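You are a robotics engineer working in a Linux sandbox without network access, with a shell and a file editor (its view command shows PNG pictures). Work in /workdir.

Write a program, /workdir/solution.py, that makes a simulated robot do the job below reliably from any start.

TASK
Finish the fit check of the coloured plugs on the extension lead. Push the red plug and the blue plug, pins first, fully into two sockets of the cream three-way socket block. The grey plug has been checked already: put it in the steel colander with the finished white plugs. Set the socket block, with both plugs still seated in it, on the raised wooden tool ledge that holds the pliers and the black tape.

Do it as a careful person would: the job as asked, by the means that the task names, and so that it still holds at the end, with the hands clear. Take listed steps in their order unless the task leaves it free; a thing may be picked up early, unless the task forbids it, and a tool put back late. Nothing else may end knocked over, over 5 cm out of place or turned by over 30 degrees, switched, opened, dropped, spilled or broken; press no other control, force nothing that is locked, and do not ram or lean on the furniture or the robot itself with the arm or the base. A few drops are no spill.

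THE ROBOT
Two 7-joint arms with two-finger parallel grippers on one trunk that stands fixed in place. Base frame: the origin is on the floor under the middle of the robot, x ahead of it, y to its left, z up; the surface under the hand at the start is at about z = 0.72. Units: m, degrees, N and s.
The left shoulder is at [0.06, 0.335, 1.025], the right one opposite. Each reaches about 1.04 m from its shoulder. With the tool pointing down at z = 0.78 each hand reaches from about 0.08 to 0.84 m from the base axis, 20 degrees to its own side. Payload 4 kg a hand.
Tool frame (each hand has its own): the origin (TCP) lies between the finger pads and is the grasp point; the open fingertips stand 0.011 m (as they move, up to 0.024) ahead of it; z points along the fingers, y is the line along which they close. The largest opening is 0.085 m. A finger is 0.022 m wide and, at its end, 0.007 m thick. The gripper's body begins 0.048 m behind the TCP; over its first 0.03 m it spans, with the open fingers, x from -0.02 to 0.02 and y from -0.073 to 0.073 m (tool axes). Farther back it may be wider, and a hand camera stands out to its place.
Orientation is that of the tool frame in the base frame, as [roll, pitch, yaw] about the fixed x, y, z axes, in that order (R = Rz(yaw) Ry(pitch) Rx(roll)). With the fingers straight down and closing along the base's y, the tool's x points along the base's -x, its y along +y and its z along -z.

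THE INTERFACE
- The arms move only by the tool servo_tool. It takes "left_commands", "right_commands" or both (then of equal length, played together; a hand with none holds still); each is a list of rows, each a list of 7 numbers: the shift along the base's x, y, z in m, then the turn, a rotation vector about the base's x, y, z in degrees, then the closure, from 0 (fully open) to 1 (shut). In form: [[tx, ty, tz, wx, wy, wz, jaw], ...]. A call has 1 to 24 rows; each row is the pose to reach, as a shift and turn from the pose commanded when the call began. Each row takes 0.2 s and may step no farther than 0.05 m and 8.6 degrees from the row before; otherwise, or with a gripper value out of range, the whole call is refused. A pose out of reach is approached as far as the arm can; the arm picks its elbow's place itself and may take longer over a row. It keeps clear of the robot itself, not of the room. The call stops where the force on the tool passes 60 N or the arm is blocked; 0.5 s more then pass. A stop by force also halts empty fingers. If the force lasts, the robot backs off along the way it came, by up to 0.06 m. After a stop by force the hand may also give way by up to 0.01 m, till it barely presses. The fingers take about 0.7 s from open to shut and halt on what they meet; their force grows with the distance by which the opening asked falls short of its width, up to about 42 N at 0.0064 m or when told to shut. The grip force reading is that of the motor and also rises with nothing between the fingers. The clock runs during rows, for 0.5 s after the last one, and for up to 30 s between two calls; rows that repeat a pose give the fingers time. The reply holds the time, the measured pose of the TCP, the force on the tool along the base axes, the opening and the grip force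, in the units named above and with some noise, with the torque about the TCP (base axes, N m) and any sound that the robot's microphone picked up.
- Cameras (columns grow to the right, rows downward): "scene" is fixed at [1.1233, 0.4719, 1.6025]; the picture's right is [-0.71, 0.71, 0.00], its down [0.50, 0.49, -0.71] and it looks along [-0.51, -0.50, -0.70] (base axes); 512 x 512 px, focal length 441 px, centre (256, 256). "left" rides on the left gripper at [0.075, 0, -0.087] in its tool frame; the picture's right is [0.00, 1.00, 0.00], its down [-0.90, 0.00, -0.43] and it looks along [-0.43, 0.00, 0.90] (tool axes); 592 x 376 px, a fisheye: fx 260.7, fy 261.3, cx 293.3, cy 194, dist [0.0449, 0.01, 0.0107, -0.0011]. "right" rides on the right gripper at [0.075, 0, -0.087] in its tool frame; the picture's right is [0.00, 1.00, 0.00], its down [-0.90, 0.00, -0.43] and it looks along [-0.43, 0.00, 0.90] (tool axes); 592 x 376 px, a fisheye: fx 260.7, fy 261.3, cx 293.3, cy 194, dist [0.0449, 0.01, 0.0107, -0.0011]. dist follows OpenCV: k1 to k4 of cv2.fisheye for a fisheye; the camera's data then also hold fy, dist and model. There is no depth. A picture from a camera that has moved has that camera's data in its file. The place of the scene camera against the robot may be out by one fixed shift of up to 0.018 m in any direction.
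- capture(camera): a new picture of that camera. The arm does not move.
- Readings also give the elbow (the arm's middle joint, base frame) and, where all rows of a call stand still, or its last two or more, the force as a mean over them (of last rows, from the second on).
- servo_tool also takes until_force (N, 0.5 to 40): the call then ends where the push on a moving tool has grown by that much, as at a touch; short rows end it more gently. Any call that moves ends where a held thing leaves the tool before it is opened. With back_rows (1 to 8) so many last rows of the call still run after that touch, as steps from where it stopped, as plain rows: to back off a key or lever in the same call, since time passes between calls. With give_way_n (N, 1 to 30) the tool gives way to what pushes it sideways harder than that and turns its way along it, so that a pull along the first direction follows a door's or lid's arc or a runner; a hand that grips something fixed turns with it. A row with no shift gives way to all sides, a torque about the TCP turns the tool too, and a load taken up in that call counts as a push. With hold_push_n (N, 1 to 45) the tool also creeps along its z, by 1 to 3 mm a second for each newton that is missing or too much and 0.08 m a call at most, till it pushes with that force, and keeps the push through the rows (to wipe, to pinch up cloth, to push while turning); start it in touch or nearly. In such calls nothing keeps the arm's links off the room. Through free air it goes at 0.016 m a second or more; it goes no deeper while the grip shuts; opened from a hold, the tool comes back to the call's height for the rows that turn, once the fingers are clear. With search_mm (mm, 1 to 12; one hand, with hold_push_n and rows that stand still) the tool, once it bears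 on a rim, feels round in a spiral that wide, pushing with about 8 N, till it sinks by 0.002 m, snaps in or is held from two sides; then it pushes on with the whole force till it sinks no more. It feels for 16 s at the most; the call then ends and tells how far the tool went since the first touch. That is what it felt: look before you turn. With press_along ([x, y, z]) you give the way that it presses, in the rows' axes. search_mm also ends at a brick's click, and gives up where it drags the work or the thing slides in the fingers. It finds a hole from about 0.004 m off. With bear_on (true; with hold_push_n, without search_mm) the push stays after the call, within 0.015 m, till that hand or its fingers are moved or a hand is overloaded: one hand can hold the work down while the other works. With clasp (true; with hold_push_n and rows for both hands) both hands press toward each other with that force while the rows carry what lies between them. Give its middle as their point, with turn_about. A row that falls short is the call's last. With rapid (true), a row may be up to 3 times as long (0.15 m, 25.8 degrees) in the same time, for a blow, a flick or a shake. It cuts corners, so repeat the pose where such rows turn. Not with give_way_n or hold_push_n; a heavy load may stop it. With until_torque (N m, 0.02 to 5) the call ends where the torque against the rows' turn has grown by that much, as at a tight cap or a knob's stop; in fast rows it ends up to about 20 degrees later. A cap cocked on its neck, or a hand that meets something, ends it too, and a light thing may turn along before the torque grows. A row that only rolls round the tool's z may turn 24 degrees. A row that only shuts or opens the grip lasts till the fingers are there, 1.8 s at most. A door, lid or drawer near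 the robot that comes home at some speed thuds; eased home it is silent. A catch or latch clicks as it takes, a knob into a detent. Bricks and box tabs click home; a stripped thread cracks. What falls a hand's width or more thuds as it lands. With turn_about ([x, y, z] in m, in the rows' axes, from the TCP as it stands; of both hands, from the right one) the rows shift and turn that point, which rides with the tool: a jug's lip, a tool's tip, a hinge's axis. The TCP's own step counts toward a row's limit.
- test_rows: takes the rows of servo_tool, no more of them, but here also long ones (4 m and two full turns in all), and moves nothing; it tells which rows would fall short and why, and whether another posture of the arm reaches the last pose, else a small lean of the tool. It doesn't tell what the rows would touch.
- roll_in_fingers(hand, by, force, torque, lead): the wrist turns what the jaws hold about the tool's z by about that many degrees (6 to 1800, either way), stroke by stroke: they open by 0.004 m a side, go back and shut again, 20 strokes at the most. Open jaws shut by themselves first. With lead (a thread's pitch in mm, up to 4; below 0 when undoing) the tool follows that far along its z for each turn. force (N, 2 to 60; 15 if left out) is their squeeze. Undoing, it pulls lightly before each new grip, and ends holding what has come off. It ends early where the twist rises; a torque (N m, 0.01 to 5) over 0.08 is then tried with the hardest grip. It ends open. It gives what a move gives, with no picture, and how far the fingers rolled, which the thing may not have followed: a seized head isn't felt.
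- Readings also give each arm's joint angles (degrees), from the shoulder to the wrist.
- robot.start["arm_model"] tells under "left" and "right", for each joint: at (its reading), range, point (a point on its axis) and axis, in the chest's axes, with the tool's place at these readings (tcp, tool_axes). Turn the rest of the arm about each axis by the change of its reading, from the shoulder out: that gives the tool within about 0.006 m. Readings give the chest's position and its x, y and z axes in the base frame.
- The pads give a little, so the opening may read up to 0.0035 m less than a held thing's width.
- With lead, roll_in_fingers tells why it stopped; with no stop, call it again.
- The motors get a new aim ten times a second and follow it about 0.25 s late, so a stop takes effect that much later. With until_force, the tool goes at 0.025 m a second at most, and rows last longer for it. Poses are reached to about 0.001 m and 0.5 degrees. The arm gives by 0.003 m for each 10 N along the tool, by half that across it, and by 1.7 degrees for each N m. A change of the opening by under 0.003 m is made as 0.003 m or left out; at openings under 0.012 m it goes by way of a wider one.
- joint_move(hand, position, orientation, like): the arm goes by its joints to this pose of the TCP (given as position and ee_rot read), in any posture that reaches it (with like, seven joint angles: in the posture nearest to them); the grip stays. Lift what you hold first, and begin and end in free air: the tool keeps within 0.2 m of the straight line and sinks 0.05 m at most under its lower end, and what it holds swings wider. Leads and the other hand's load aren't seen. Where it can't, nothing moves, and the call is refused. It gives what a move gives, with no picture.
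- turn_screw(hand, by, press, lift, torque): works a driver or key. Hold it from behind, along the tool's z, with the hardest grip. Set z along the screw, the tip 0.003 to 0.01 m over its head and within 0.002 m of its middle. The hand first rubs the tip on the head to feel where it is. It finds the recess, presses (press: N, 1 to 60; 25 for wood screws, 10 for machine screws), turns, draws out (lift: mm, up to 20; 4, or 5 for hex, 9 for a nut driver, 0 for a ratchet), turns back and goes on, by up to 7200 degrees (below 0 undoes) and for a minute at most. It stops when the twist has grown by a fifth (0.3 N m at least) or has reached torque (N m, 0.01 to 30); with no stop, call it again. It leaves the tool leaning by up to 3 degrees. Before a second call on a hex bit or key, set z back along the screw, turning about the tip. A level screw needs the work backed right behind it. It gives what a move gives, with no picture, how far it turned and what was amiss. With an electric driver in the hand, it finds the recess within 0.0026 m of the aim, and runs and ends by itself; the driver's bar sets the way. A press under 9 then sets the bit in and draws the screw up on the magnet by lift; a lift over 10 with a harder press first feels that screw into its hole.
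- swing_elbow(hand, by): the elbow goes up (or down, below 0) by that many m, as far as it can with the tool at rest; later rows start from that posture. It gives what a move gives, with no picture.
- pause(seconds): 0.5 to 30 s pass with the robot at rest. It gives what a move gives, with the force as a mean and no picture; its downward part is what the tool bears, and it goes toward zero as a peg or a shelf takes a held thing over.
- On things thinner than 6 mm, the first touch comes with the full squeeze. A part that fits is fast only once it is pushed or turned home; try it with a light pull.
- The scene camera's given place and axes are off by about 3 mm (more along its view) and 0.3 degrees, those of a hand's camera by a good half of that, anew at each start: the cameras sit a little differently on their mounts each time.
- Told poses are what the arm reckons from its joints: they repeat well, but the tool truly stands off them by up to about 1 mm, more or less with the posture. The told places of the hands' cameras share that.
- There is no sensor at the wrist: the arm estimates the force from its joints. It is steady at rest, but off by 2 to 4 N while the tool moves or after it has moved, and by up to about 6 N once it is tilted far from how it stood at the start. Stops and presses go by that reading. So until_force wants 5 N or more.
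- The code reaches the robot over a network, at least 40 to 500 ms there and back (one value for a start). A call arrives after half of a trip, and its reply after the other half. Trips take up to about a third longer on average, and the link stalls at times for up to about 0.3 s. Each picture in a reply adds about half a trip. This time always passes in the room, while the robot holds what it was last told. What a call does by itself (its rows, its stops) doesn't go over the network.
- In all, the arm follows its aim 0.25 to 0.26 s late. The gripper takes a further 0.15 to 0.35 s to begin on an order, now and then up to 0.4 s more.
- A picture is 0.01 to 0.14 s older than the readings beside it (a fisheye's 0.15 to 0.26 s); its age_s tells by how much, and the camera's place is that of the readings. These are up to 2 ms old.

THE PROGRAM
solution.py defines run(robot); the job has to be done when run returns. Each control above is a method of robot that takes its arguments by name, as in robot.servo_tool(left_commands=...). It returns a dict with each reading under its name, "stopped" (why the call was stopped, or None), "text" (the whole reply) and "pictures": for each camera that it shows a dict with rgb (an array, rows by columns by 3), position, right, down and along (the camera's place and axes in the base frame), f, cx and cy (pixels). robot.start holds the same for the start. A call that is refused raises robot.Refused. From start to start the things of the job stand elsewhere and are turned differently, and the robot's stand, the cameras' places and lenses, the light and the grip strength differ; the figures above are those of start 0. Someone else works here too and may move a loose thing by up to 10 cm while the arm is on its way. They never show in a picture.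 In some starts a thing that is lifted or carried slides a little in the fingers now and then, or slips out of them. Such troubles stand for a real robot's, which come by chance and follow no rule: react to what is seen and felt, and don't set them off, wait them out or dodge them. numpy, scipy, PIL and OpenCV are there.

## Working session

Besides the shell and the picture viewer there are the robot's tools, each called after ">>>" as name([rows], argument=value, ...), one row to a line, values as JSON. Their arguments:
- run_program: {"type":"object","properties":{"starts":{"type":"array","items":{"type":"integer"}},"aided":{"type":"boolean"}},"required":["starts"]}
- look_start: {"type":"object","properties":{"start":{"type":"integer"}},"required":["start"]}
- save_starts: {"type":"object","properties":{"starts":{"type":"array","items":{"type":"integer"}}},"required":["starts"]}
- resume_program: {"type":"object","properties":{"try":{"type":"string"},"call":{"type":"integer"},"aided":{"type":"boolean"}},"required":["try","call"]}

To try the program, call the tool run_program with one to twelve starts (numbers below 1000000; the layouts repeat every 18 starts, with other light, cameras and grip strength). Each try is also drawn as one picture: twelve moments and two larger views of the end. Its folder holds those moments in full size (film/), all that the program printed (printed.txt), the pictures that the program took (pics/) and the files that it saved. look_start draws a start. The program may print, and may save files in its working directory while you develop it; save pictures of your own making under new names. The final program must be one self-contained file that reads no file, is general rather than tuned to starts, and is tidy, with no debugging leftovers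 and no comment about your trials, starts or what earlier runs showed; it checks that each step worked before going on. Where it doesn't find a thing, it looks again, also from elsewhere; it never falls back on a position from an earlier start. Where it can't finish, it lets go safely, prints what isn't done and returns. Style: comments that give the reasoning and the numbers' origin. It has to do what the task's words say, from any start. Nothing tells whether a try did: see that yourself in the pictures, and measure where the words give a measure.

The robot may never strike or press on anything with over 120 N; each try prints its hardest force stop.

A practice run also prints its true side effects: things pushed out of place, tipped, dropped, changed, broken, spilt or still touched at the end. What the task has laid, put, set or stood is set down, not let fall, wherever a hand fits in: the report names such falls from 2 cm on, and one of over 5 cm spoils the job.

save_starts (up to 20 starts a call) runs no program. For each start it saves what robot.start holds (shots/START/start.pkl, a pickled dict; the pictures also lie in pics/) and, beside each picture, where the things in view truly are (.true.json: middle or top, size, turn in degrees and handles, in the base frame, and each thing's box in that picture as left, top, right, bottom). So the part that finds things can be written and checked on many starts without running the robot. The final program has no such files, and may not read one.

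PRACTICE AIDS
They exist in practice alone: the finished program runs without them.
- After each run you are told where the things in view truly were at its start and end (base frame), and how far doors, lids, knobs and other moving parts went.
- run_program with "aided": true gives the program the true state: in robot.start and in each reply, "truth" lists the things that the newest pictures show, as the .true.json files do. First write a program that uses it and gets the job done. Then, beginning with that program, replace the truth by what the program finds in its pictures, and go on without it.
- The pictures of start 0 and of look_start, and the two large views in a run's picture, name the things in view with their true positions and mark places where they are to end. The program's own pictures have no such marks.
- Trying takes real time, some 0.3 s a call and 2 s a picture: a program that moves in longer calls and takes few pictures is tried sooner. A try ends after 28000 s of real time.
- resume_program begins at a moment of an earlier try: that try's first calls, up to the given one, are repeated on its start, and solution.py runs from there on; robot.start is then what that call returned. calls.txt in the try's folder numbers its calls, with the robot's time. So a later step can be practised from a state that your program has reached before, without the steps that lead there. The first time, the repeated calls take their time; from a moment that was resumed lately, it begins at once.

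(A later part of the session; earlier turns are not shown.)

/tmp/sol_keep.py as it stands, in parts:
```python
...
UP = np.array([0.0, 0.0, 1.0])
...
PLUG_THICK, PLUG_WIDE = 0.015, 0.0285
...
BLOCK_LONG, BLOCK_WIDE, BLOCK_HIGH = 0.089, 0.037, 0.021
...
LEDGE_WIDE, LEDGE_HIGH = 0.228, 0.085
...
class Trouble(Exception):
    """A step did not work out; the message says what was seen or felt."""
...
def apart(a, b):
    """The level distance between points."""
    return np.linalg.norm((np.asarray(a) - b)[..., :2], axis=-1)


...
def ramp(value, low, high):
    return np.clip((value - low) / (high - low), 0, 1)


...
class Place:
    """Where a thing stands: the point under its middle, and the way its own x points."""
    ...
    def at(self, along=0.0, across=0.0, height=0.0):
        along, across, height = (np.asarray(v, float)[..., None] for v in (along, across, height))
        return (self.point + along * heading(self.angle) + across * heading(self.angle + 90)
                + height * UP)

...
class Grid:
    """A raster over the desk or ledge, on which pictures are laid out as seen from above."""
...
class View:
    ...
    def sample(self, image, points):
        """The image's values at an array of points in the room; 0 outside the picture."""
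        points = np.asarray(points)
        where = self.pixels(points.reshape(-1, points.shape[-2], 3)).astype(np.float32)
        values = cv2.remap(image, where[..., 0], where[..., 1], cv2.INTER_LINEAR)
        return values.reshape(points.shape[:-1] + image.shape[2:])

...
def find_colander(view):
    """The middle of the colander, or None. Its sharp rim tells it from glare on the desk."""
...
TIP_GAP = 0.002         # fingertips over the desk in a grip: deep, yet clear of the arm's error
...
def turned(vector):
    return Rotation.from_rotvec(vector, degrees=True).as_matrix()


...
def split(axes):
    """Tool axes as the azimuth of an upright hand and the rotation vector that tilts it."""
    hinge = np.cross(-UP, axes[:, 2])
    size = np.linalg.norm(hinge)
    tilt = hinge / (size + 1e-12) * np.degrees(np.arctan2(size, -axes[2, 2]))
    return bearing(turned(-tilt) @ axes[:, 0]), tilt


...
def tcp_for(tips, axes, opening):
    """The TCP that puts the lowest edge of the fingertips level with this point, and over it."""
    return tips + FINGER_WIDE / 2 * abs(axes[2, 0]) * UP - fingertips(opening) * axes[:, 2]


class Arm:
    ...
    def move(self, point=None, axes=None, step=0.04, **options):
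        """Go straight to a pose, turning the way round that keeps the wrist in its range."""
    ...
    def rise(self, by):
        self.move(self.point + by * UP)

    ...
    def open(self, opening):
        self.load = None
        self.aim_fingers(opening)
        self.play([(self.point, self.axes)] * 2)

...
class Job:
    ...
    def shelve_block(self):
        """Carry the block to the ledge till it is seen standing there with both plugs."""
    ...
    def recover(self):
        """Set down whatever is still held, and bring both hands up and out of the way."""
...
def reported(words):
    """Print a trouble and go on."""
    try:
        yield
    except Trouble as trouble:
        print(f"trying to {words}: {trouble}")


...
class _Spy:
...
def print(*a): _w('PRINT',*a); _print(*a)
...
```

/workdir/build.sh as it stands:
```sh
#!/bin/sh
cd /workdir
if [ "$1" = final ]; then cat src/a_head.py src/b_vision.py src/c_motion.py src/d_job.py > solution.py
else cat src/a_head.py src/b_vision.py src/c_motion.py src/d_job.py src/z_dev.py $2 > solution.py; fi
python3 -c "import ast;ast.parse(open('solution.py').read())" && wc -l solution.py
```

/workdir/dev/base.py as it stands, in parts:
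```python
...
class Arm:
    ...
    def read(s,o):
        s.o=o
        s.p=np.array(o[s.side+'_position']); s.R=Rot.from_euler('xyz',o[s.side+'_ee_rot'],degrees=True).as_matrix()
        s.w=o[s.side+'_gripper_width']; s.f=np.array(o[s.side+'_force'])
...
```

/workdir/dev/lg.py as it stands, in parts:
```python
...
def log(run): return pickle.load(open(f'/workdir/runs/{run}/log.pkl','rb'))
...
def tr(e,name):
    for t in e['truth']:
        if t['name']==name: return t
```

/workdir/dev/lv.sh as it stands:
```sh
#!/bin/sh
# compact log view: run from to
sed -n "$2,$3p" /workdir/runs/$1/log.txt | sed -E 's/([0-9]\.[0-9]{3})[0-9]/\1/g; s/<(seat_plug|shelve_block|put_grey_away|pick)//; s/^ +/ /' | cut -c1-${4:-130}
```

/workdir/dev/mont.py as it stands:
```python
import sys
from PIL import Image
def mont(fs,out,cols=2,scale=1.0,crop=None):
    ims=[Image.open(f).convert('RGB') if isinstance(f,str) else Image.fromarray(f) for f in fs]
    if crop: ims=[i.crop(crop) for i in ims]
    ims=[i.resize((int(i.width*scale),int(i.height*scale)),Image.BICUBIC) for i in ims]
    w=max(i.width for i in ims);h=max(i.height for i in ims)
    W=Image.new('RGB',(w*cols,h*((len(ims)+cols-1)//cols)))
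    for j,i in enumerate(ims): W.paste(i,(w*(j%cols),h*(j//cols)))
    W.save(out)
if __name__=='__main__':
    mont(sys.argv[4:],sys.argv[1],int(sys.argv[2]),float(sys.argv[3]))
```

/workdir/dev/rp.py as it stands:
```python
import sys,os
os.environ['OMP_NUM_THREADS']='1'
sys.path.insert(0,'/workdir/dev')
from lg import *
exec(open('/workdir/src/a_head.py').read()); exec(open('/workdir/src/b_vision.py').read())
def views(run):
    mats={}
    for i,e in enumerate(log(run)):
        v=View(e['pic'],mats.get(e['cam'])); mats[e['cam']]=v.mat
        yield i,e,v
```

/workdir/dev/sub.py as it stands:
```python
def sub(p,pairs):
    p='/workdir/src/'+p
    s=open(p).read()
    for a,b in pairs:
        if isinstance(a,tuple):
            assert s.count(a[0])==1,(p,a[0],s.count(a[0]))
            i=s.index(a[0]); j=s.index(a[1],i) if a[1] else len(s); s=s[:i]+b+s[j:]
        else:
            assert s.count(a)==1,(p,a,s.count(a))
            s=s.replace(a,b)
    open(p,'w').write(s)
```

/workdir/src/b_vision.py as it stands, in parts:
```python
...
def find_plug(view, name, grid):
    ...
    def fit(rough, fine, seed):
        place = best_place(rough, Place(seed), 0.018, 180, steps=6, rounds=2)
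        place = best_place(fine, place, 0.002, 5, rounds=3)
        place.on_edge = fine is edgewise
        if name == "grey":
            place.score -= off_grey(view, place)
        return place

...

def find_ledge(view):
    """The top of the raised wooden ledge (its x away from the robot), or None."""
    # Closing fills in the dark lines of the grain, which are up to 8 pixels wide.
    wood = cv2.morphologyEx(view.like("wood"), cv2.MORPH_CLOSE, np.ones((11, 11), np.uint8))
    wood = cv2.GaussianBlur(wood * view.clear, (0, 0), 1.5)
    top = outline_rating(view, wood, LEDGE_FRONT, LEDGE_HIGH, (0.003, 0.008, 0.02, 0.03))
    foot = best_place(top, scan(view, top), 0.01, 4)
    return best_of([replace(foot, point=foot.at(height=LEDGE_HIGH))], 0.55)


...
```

>>> resume_program(try="022_start0", call=178, aided=true)

```text
start 0: the program ran to its end; ended at 349 s after 18 calls; force stops 0; side effects: none; picture: runs/023_start0/film.png
truly, at the start (base frame, m): red plug middle [0.55, 0.025, 0.727], turned -90.0 degrees; three-way socket block middle [0.614, -0.169, 0.73], turned 22.0 degrees; blue plug middle [0.55, -0.075, 0.727], turned -90.0 degrees; grey plug middle [0.6, -0.3, 0.727], turned -90.0 degrees; steel colander middle [0.825, -0.194, 0.763], turned -117.0 degrees; tool ledge top [0.65, 0.275, 0.805], turned -90.0 degrees; pliers handle middle [0.647, 0.244, 0.81], turned to 0.0 degrees (shut 0.0, open 36.0); steel pliers middle [0.652, 0.232, 0.809], turned -90.0 degrees; green plug middle [0.58, -0.45, 0.727], turned -90.0 degrees; insulating tape roll middle [0.714, 0.271, 0.814], turned -70.0 degrees; black screwdriver middle [0.666, 0.32, 0.814], turned 95.0 degrees; glass cup middle [0.766, 0.239, 0.839], turned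 -90.0 degrees
truly, at the end (base frame, m): red plug middle [0.616, -0.02, 0.751], turned -158.0 degrees; three-way socket block middle [0.605, 0.005, 0.73], turned 22.0 degrees; blue plug middle [0.596, 0.032, 0.751], turned -158.0 degrees; grey plug middle [0.808, -0.194, 0.744], turned -96.0 degrees; steel colander middle [0.825, -0.194, 0.763], turned -117.0 degrees; tool ledge top [0.65, 0.275, 0.805], turned -90.0 degrees; pliers handle middle [0.647, 0.244, 0.81], turned to 0.0 degrees (shut 0.0, open 36.0); steel pliers middle [0.652, 0.232, 0.809], turned -90.0 degrees; insulating tape roll middle [0.714, 0.271, 0.814], turned -70.0 degrees; black screwdriver middle [0.666, 0.32, 0.814], turned 95.0 degrees; extension cord middle [0.622, -0.008, 0.725]; glass cup middle [0.766, 0.239, 0.839], turned -90.0 degrees; plug cover middle [0.733, 0.07, 0.731], turned 48.0 degrees; white plug middle [0.787, 0.07, 0.761], turned 172.0 degrees; white plug middle [0.809, 0.098, 0.746], turned 135.0 degrees; white plug middle [0.789, 0.026, 0.746], turned 1.0 degrees
truly, parts that move: pliers handle turns from 0 (shut) to 36 (open) degrees: 0 at the start, 0 to 0 on the way, 0 at the end; right box flap turns from 0 (shut) to 212 (open) degrees: 212 at the start, 212 to 212 on the way, 212 at the end; left box flap turns from 0 (shut) to 204 (open) degrees: 204 at the start, 204 to 204 on the way, 204 at the end
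331.7 [0.6158, -0.0154, 0.7824] [-0.4, -0.9, 0.8] 0.0371 0.1 None
332.6 [0.615, -0.0128, 0.7843] [-0.6, -0.6, 0.7] 0.0 33.9 stopped in row 1 (left hand): the held thing left the tool; the commanded pose is now the measured one
333.5 [0.6089, -0.0031, 0.7911] [-0.1, -0.5, 0.1] 0.0 33.8 None
334.7 [0.6034, 0.006, 0.7977] [-0.1, 0.4, 0.4] 0.0 33.7 None
335.7 [0.597, 0.0153, 0.8048] [0.8, -1.0, 0.9] 0.0 33.3 None
336.7 [0.5914, 0.0253, 0.8102] [1.0, 0.0, 1.1] 0.0 33.3 None
337.6 [0.5853, 0.0341, 0.8179] [-0.8, 0.4, 1.7] 0.0 33.4 None
338.6 [0.5795, 0.0436, 0.8243] [-0.1, 0.2, 2.9] 0.0 33.3 None
340.3 [0.5734, 0.0538, 0.83] [-0.4, 0.0, 1.1] 0.0 33.7 None
341.2 [0.5675, 0.0623, 0.8375] [-0.6, -0.8, 1.5] 0.0 33.3 None
342.3 [0.562, 0.072, 0.844] [0.0, 0.9, 1.4] 0.0 33.6 None
343.3 [0.5566, 0.0814, 0.8505] [-0.3, 1.1, 1.1] 0.0 33.7 None
344.2 [0.5558, 0.0932, 0.8512] [-1.1, 0.5, 2.0] 0.0 33.9 None
345.2 [0.5564, 0.1055, 0.8506] [-1.8, -0.4, 1.1] 0.0 33.4 None
346.2 [0.5555, 0.1173, 0.8502] [-0.5, -1.0, 1.0] 0.0 34.0 None
347.1 [0.5557, 0.1291, 0.8503] [0.5, 0.7, 2.2] 0.0 33.2 None
348.3 [0.5561, 0.1418, 0.8503] [0.4, -0.4, 2.4] 0.0 33.6 None
349.2 [0.5557, 0.1533, 0.851] [-0.2, -0.5, 1.1] 0.0 33.6 None
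```

```bash
cd /workdir && grep -n "carry_block" runs/022_start22/log.txt | cut -c1-120; cat > dev/probe.py <<'EOF'

def run(robot):
    # drops the block at several points near the ledge's edge, lets the job recover, and logs how it lay
    job=Job(_Spy(robot)); job.seated=['red','blue']; job.finished={'red','blue','grey'}; job.lead_known=True
    offs=[-0.035,-0.02,-0.005,0.008,-0.028,-0.012,0.0,-0.05]
    orig=Job.carry_block
    def carry(self,lane):
        if not offs: return orig(self,lane)
        off=offs.pop(0); left=self.left
        axes = turned((lane.angle - 90 - self.places["block"].angle) * UP) @ left.axes
        over=lambda a,h: tcp_for(lane.at(0,a,TIP_GAP+h),axes,BLOCK_WIDE)
        left.rise(0.03); left.move(over(-LEDGE_WIDE/2-0.08,0.025),axes,step=0.03)
        left.move(over(-LEDGE_WIDE/2+off,0.025),step=0.03)
        left.open(0.043); left.rise(0.06)
        t=[t for t in robot.capture(camera='scene')['truth'] if 'three' in t['name']]
        print('DROP',off,[(x['centre'],x['yaw'],x.get('tilt')) for x in t])
        raise Trouble('dropped')
    Job.carry_block=carry
    try:
        job.left.open(0.055); job.recover(); bad=0
        while offs and bad<2:
            n=len(offs)
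            with reported('shelve'): job.shelve_block()
            if 'block' in job.finished:
                print('on ledge'); job.finished.remove('block'); job.stands_well=lambda *a: False
            bad=bad+1 if n==len(offs) else 0
            job.recover()
    finally:
        _pk.dump(_P,open('log.pkl','wb')); open('log.txt','w').write('\n'.join(_L)+'\n')
EOF
./build.sh dev dev/probe.py; grep -n -B3 "rise<carry_block" runs/022_start22/log.txt | head -4 | cut -c1-100
```

```text
236:162 306.6 L rise<carry_block<shelve_block [0.5752, -0.0774, 0.7744] w 0.0372 f -2.4 
237:163 308.8 L carry_block<shelve_block [0.5043, 0.0911, 0.8548] w 0.0372 f -1.5 
238:164 310.2 L carry_block<shelve_block [0.5041, 0.2041, 0.8554] w 0.0372 f -1.0 
239:165 313.2 L lower<carry_block<shelve_block [0.5043, 0.2037, 0.8306] w 0.0372 f 0.6  TOUCH
240:166 315.1 L carry_block<shelve_block [0.5036, 0.2756, 0.8304] w 0.0372 f 0.2 
241:167 316.4 L lower<set_down<carry_block [0.5037, 0.2757, 0.8304] w 0.0372 f 0.1  TOUCH
242:168 317.9 L open<set_down<carry_block [0.5037, 0.2757, 0.8304] w 0.0481 f -0.3 
243:169 319.7 L rise<carry_block<shelve_block [0.5042, 0.2759, 0.8917] w 0.0481 f -1.5 
1336 solution.py
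233-159 302.1 L grip<pick<_p [0.5756, -0.0773, 0.771] w 0.0553 f -1.0 
234-160 304.0 L lower<grip<pick [0.5753, -0.0772, 0.7445] w 0.0553 f 0.8 
235-161 305.7 L shut<grip<pick [0.5754, -0.0774, 0.7453] w 0.0372 f 1.0 
236:162 306.6 L rise<carry_block<shelve_block [0.5752, -0.0774, 0.7744] w 0.0372 f -2.4 
```

>>> resume_program(try="022_start22", call=160, aided=true)

```text
start 22: the program ran to its end; ended at 417 s after 54 calls; force stops 0; side effects: socket block was dropped, not set down; picture: runs/024_start22/film.png
truly, at the start (base frame, m): red plug middle [0.5, 0.025, 0.727], turned -90.0 degrees; three-way socket block middle [0.546, -0.175, 0.73], turned -17.0 degrees; blue plug middle [0.5, -0.075, 0.727], turned -90.0 degrees; grey plug middle [0.55, -0.3, 0.727], turned -90.0 degrees; steel colander middle [0.775, -0.194, 0.763], turned -117.0 degrees; tool ledge top [0.6, 0.275, 0.805], turned -90.0 degrees; pliers handle middle [0.597, 0.244, 0.81], turned to 0.0 degrees (shut 0.0, open 36.0); steel pliers middle [0.602, 0.232, 0.809], turned -90.0 degrees; green plug middle [0.53, -0.45, 0.727], turned -90.0 degrees; insulating tape roll middle [0.664, 0.271, 0.814], turned -70.0 degrees; glass cup middle [0.716, 0.239, 0.839], turned -90.0 degrees; black screwdriver middle [0.616, 0.32, 0.814], turned 95.0 degrees; extension cord middle [0.453, 0.007, 0.677]; plug cover middle [0.683, 0.07, 0.731], turned 48.0 degrees; lead plug middle [0.683, 0.07, 0.724], turned 48.0 degrees; white plug middle [0.737, 0.07, 0.761], turned 172.0 degrees
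truly, at the end (base frame, m): red plug middle [0.555, 0.114, 0.74], turned -89.0 degrees; three-way socket block middle [0.546, 0.131, 0.769], turned 91.0 degrees; blue plug middle [0.575, 0.142, 0.784], turned -88.0 degrees; grey plug middle [0.762, -0.195, 0.744], turned -95.0 degrees; steel colander middle [0.775, -0.194, 0.763], turned -117.0 degrees; tool ledge top [0.6, 0.275, 0.805], turned -90.0 degrees; black screwdriver middle [0.616, 0.32, 0.814], turned 95.0 degrees; green plug middle [0.53, -0.45, 0.727], turned -90.0 degrees; pliers handle middle [0.597, 0.244, 0.81], turned to 0.0 degrees (shut 0.0, open 36.0); steel pliers middle [0.602, 0.232, 0.809], turned -90.0 degrees; insulating tape roll middle [0.664, 0.271, 0.814], turned -70.0 degrees; glass cup middle [0.716, 0.239, 0.839], turned -90.0 degrees; orange tester screwdriver middle [0.66, -0.484, 0.726], turned 0.0 degrees
truly, parts that move: pliers handle turns from 0 (shut) to 36 (open) degrees: 0 at the start, 0 to 0 on the way, 0 at the end; right box flap turns from 0 (shut) to 212 (open) degrees: 212 at the start, 212 to 212 on the way, 212 at the end; left box flap turns from 0 (shut) to 204 (open) degrees: 204 at the start, 204 to 204 on the way, 204 at the end
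DROP -0.035 [([0.546, 0.131, 0.769], 91.0, 108)]
trying to shelve: dropped
trying to shelve: cannot see the socket block
trying to shelve: cannot see the socket block
```

```bash
cd /workdir && cat > /tmp/v.py <<'EOF'
exec(open('/workdir/dev/rp.py').read())
from mont import mont
L=list(views('024_start22'))
print([(i,e['tag'][:20],e['cam']) for i,e,v in L][:12])
mont([L[k][1]['pic']['rgb'][:260] for k in (3,4)],'/tmp/m.png',1,1.7)
EOF
python3 /tmp/v.py
```

```text
[(0, 'look_from<see_ledge<', 'left'), (1, 'look_from<see_ledge<', 'left'), (2, 'look_from<survey<she', 'right'), (3, 'close_in<uncover<pic', 'left'), (4, 'look_from<see_ledge<', 'left'), (5, 'look_from<survey<she', 'right'), (6, 'look_from<survey<she', 'right'), (7, 'look_from<survey<she', 'right'), (8, 'look_from<survey<she', 'right'), (9, 'look_from<survey<she', 'right'), (10, 'look_from<see_ledge<', 'left'), (11, 'look_from<survey<she', 'right')]
```

View /tmp/m.png

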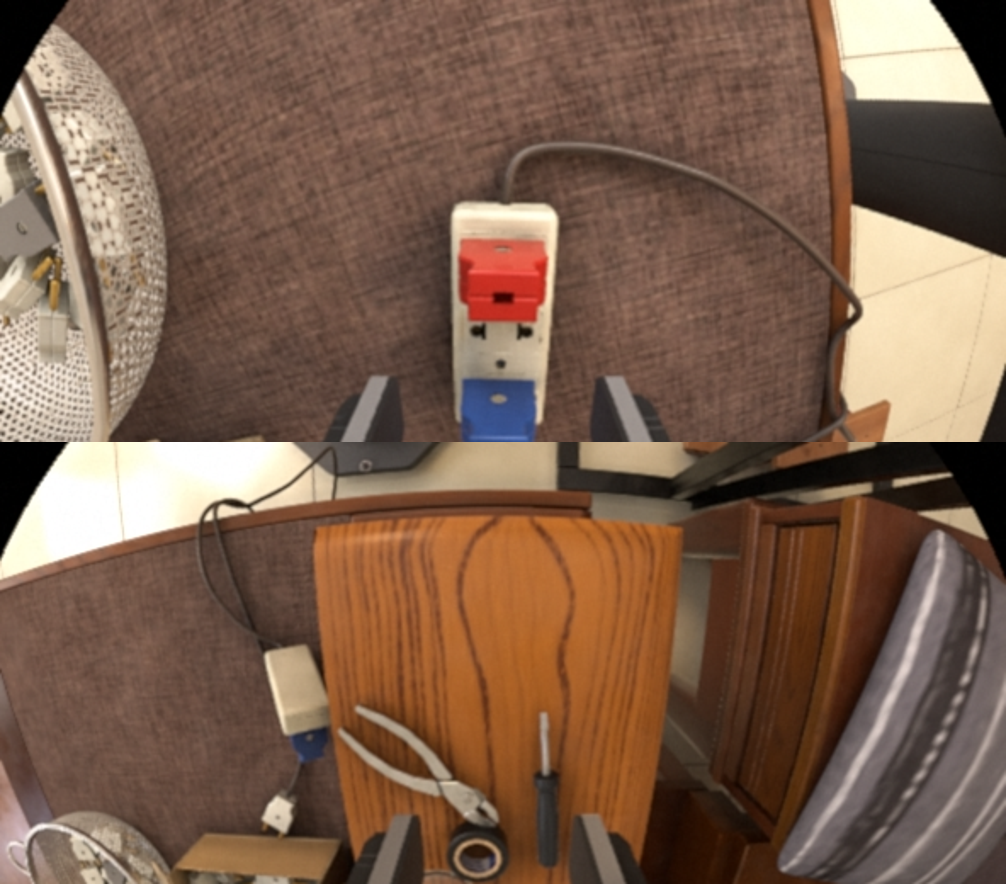

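```bash
cd /workdir && cat > /tmp/v.py <<'EOF'
exec(open('/workdir/dev/rp.py').read())
from mont import mont
import glob
ims=[]
for run in ['018_start101','018_start103','018_start106','022_start0','022_start22','022_start20']:
    L=[(i,e,v) for i,e,v in views(run) if e['tag'].startswith('put_grey_away')]
    i,e,v=L[-1]
    t=tr(e,'grey plug'); print(run,i,np.round(v.origin,3),t)
    ims.append(e['pic']['rgb'][40:330,150:440])
mont(ims,'/tmp/m.png',3,1.4)
EOF
python3 /tmp/v.py
```

```text
018_start101 17 [ 0.84  -0.146  0.997] None
018_start103 16 [ 0.747 -0.195  0.998] None
018_start106 16 [ 0.747 -0.243  0.998] None
022_start0 25 [ 0.842 -0.193  0.998] {'name': 'grey plug', 'centre': [0.808, -0.194, 0.744], 'size': [0.029, 0.015, 0.054], 'yaw': -96.0, 'tilt': 82, 'foot_top_z': [0.729, 0.758]}
022_start22 24 [ 0.793 -0.195  0.997] {'name': 'grey plug', 'centre': [0.762, -0.195, 0.744], 'size': [0.029, 0.015, 0.054], 'yaw': -95.0, 'tilt': 81, 'foot_top_z': [0.728, 0.759]}
022_start20 69 [ 0.845 -0.148  0.998] {'name': 'grey plug', 'centre': [0.809, -0.147, 0.743], 'size': [0.029, 0.015, 0.054], 'yaw': -96.0, 'tilt': 79, 'foot_top_z': [0.727, 0.76]}
```

View /tmp/m.png

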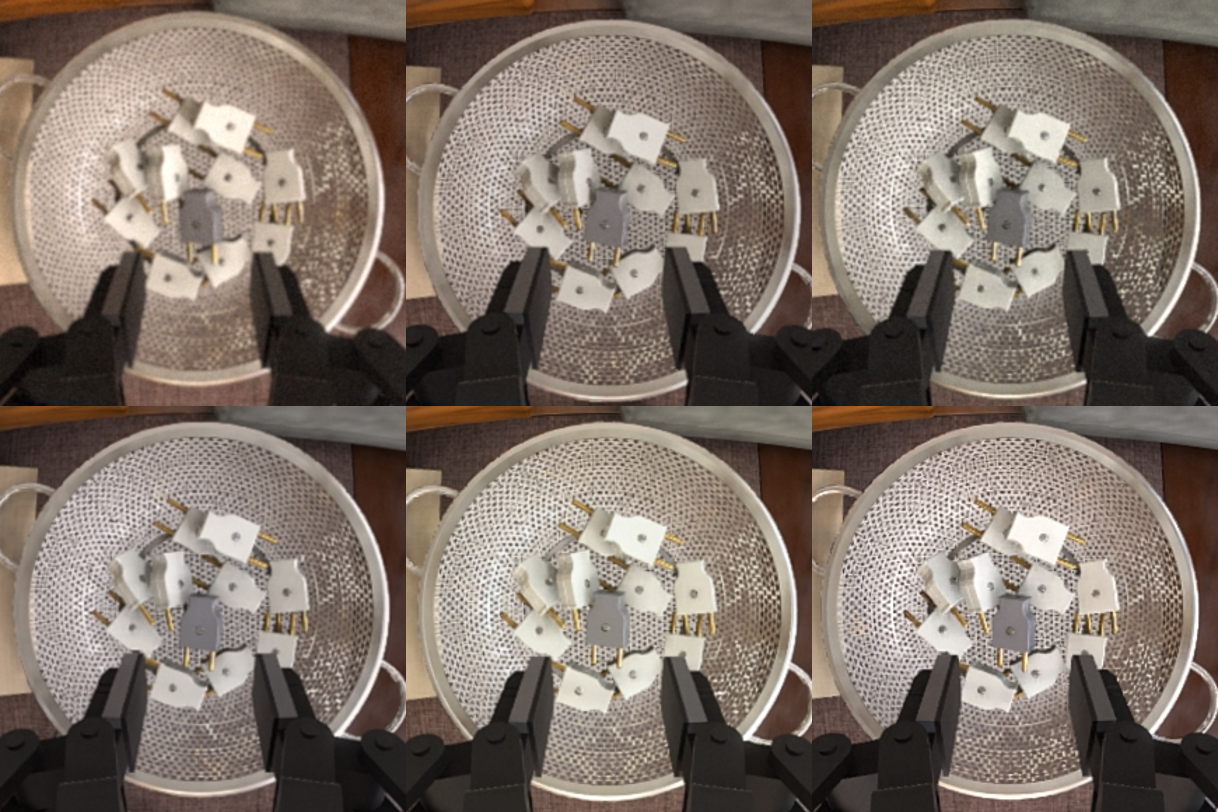

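```bash
cd /workdir && cat > dev/t9.py <<'EOF'
exec(open('/workdir/dev/rp.py').read())
from mont import mont
import glob
from multiprocessing import Pool
def gmap(view, colander):
    points = Grid(colander.point[:2]-0.08, colander.point[:2]+0.08, 0.001).points(0.028)
    red, blue, light = np.moveaxis(view.sample(view.colour, points), 2, 0)
    inside = (apart(points, colander.point) < 0.08) & (view.sample(view.clear, points) > 0.99)
    def excess(v): return v - np.median(v[inside])
    b=lambda v,s=1.5: cv2.GaussianBlur(v,(0,0),s)
    m = ramp(excess(b(blue-red)),0.02,0.08)*ramp(-excess(b(light)),0.0,0.2)*inside
    return points, m, excess(b(blue-red)), excess(b(light))
def one(run):
    L=[(i,e,v) for i,e,v in views(run) if e['tag'].startswith('put_grey_away')]
    if len(L)<2: return None
    i,e,v=L[-1]; c=find_colander(v)
    if c is None: return (run,'nocol')
    P,m,h,l=gmap(v,c)
    s=cv2.GaussianBlur(m.astype('f4'),(0,0),7)
    k=np.unravel_index(np.argmax(s),s.shape); p=P[k]
    s2=s[apart(P,p)>0.035].max()
    return (run,np.round(p[:2]-c.point[:2],3),round(float(s[k]),2),round(float(s2),2),round(float(b2(h)[k]),3),round(float(b2(l)[k]),2),m,h,l)
b2=lambda v: cv2.GaussianBlur(v,(0,0),5)
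runs=sorted(r.split('/')[-2] for r in glob.glob('/workdir/runs/0[12]*/log.pkl') if r.split('/')[-2]>='015')
with Pool(2) as P: R=[r for r in P.map(one,runs) if r]
for r in R: print(*r[:6])
R=[r for r in R if len(r)>2]; R.sort(key=lambda r:r[2]-r[3])
g=lambda a: np.dstack([np.uint8(np.clip(a,0,1)*255)[::-1,::-1]]*3)
mont([x for r in R[:3] for x in (g(r[6]),g(r[7]*4+.5),g(r[8]+.5))],'/tmp/m.png',3,1.6)
EOF
python3 dev/t9.py
```

```text
015_start54 [-0.012 -0.01 ] 0.39 0.01 0.052 -0.29
015_start56 [-0.007 -0.01 ] 0.4 0.01 0.054 -0.29
015_start58 [-0.004  0.   ] 0.4 0.01 0.049 -0.21
015_start62 [-0.003 -0.005] 0.18 0.0 0.058 -0.23
015_start65 [-0.003 -0.005] 0.43 0.02 0.077 -0.22
015_start66 [-0.002 -0.001] 0.5 0.01 0.06 -0.27
015_start69 [-0.006 -0.005] 0.42 0.01 0.052 -0.24
015_start70 [-0.004 -0.001] 0.56 0.01 0.06 -0.23
016_start59 [-0.001 -0.004] 0.41 0.03 0.076 -0.21
016_start61 [ 0.    -0.002] 0.61 0.03 0.071 -0.31
016_start63 [-0.006 -0.009] 0.37 0.01 0.046 -0.22
016_start67 [-0.005 -0.011] 0.44 0.1 0.071 -0.19
016_start72 [-0.008 -0.009] 0.32 0.08 0.051 -0.14
016_start74 [ 0.    -0.009] 0.39 0.04 0.053 -0.18
016_start80 [-0.01  -0.007] 0.48 0.05 0.067 -0.23
017_start77 [-0.001 -0.003] 0.4 0.01 0.052 -0.24
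017_start81 [-0.004 -0.008] 0.33 0.02 0.075 -0.16
017_start92 [-0.006 -0.006] 0.47 0.06 0.065 -0.22
017_start98 [-0.004 -0.006] 0.46 0.02 0.058 -0.22
018_start101 [-0.008 -0.009] 0.43 0.01 0.057 -0.26
018_start102 [ 0.    -0.003] 0.41 0.01 0.058 -0.25
018_start103 [-0.005 -0.001] 0.51 0.0 0.056 -0.22
018_start104 [-0.004 -0.006] 0.41 0.01 0.071 -0.2
018_start105 [-0.008 -0.005] 0.5 0.01 0.073 -0.29
018_start106 [-0.001 -0.004] 0.37 0.01 0.054 -0.25
018_start107 [-0.004 -0.008] 0.3 0.03 0.045 -0.2
018_start110 [-0.003 -0.003] 0.29 0.01 0.063 -0.21
019_start1 [ 0.001 -0.001] 0.48 0.03 0.056 -0.24
019_start22 [-0.003 -0.007] 0.4 0.02 0.061 -0.2
019_start24 [-0.007 -0.007] 0.48 0.03 0.067 -0.23
019_start25 [-0.002 -0.002] 0.61 0.02 0.066 -0.22
019_start32 [-0.005 -0.001] 0.71 0.02 0.069 -0.2
019_start35 [-0.004 -0.009] 0.4 0.03 0.049 -0.23
020_start1 [-0.001 -0.007] 0.31 0.01 0.056 -0.21
020_start22 [-0.001 -0.009] 0.26 0.02 0.044 -0.17
020_start25 [-0.004 -0.004] 0.52 0.03 0.062 -0.22
020_start3 [-0.007 -0.011] 0.36 0.01 0.064 -0.21
020_start32 [-0.002 -0.004] 0.53 0.04 0.077 -0.26
020_start35 [-0.006 -0.008] 0.49 0.04 0.067 -0.25
021_start24 [-0.004 -0.006] 0.48 0.02 0.069 -0.23
022_start0 [-0.005  0.   ] 0.59 0.02 0.063 -0.21
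022_start20 [-0.006 -0.007] 0.5 0.02 0.068 -0.22
022_start22 [ 0.002 -0.01 ] 0.27 0.02 0.046 -0.16
```

```bash
cd /workdir && cat > /tmp/e.py <<'EOF'
exec(open('/workdir/dev/sub.py').read())
sub('b_vision.py',[
("Place(seed), 0.018, 180, steps=6, rounds=2)","Place(seed), 0.012, 180, steps=4, rounds=2)"),
("def find_ledge(view):",'''def grey_inside(view, middle):
    """Whether the colander shows a plug-sized patch, darker and bluer than the white plugs."""
    points = Grid(middle[:2] - 0.08, middle[:2] + 0.08, 0.001).points(2 * PLUG_THICK)
    inside = (apart(points, middle) < 0.08) & (view.sample(view.clear, points) > 0.99)
    colours = cv2.GaussianBlur(view.sample(view.colour, points), (0, 0), 1.5)
    red, blue, light = np.moveaxis(colours - np.median(colours[inside], axis=0), 2, 0)
    patch = inside * ramp(blue - red, 0.01, 0.05) * ramp(-light, 0.05, 0.2)
    return cv2.GaussianBlur(patch, (0, 0), 7).max() > 0.22


def find_ledge(view):'''),
])
EOF
python3 /tmp/e.py
for v in "0.01,0.05 0.05,0.2" "0.015,0.05 0.0,0.15" "0.02,0.05 0.05,0.15"; do set -- $v; sed -E "s/m = ramp\(excess\(b\(blue-red\)\),[^)]*\)\*ramp\(-excess\(b\(light\)\),[^)]*\)/m = ramp(excess(b(blue-red)),$1)*ramp(-excess(b(light)),$2)/" dev/t9.py > /tmp/t9.py; echo $v; python3 /tmp/t9.py | sed 's/\[.*\]//' > /tmp/o; cut -d' ' -f3 /tmp/o | sort -n | head -4 | xargs; cut -d' ' -f4 /tmp/o | sort -n | tail -4 | xargs; done
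```

```text
0.01,0.05 0.05,0.2
0.27 0.33 0.36 0.38
0.06 0.06 0.07 0.13
0.015,0.05 0.0,0.15
0.31 0.41 0.46 0.48
0.11 0.14 0.14 0.2
0.02,0.05 0.05,0.15
0.25 0.34 0.38 0.43
0.09 0.09 0.11 0.17
```

```bash
cd /workdir && dev/lv.sh 022_start0 340 380 130; cat > /tmp/v.py <<'EOF'
exec(open('/workdir/dev/rp.py').read())
from mont import mont
L=list(views('022_start0'))
mont([L[k][1]['pic']['rgb'][20:280,150:440] for k in (32,35,38,39,40,41)],'/tmp/m.png',3,1.3)
EOF
python3 /tmp/v.py
```

```text
 T red plug [0.555, 0.092, 0.754] 165.0 11
 T three-way [0.558, 0.121, 0.734] -15.0 11
 T blue plug [0.57, 0.146, 0.754] 165.0 11
 = find_block Place([0.559 0.117 ] -108.0 s1.58)
 = lead_on_top block []
234 456.7 L grip<_p [0.563, 0.130, 0.770] w 0.055 f 1.2 
235 458.6 L lower<grip [0.563, 0.130, 0.744] w 0.055 f 1.8 
236 460.6 L shut<grip [0.563, 0.130, 0.744] w 0.04 f 1.7 
237 462.2 L open<grip [0.563, 0.130, 0.744] w 0.055 f 1.7 
238 463.1 L grip<_p [0.563, 0.130, 0.748] w 0.055 f 1.3 
239 465.1 L shut<grip [0.563, 0.130, 0.748] w 0.039 f 1.7 
240 466.7 L open<grip [0.563, 0.130, 0.748] w 0.055 f 1.4 
241 467.9 L rise<_p [0.563, 0.130, 0.809] w 0.054 f 0.7 
242 468.8 L travel<close_in<uncover [0.560, 0.117, 0.806] w 0.055 f 1.7 
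243 PIC 40 left close_in<uncover
 T three-way [0.56, 0.12, 0.734] -17.0 10
 T blue plug [0.572, 0.146, 0.754] 163.0 9
 = find_block Place([0.561 0.116] -109.9 s1.61)
 = lead_on_top block []
244 472.5 L grip<_p [0.556, 0.102, 0.770] w 0.055 f 0.8 
245 474.5 L lower<grip [0.556, 0.102, 0.744] w 0.054 f 2.8 
246 476.2 L shut<grip [0.555, 0.103, 0.744] w 0.039 f 2.2 
247 477.8 L open<grip [0.555, 0.103, 0.744] w 0.055 f 2.1 
248 478.8 L grip<_p [0.556, 0.103, 0.747] w 0.055 f 1.6 
249 480.8 L shut<grip [0.556, 0.103, 0.748] w 0.039 f 2.0 
250 481.7 L rise<carry_block [0.555, 0.103, 0.777] w 0.039 f 0.1 
251 483.1 L carry_block [0.551, 0.089, 0.854] w 0.039 f 0.6 
252 484.7 L carry_block [0.552, 0.201, 0.854] w 0.037 f 1.2 
253 487.7 L lower<carry_block [0.553, 0.202, 0.829] w 0.037 f 3.5  TOUCH
254 489.6 L carry_block [0.552, 0.274, 0.829] w 0.037 f 0.5 
255 491.0 L lower<set_down<carry_block [0.552, 0.274, 0.829] w 0.037 f 2.0  TOUCH
256 492.6 L open<set_down<carry_block [0.552, 0.274, 0.829] w 0.047 f 1.3 
257 493.8 L rise<carry_block [0.552, 0.274, 0.892] w 0.047 f 2.6 
258 496.7 L travel<look_from<see_ledge [0.589, 0.283, 0.999] w 0.047 f 0.6 
259 PIC 41 left look_from<see_ledge
 T red plug [0.553, 0.264, 0.836] 180.0 0
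 T three-way [0.553, 0.292, 0.815] 0.0 0
 T blue plug [0.554, 0.32, 0.836] 180.0 0
 = find_block Place([0.548 0.289] -91.1 s1.70)
260 500.5 L park [0.449, 0.420, 0.999] w 0.047 f 1.2 [-14, 15, -1, 98, 0, 67, 148]
PRINT all done
```

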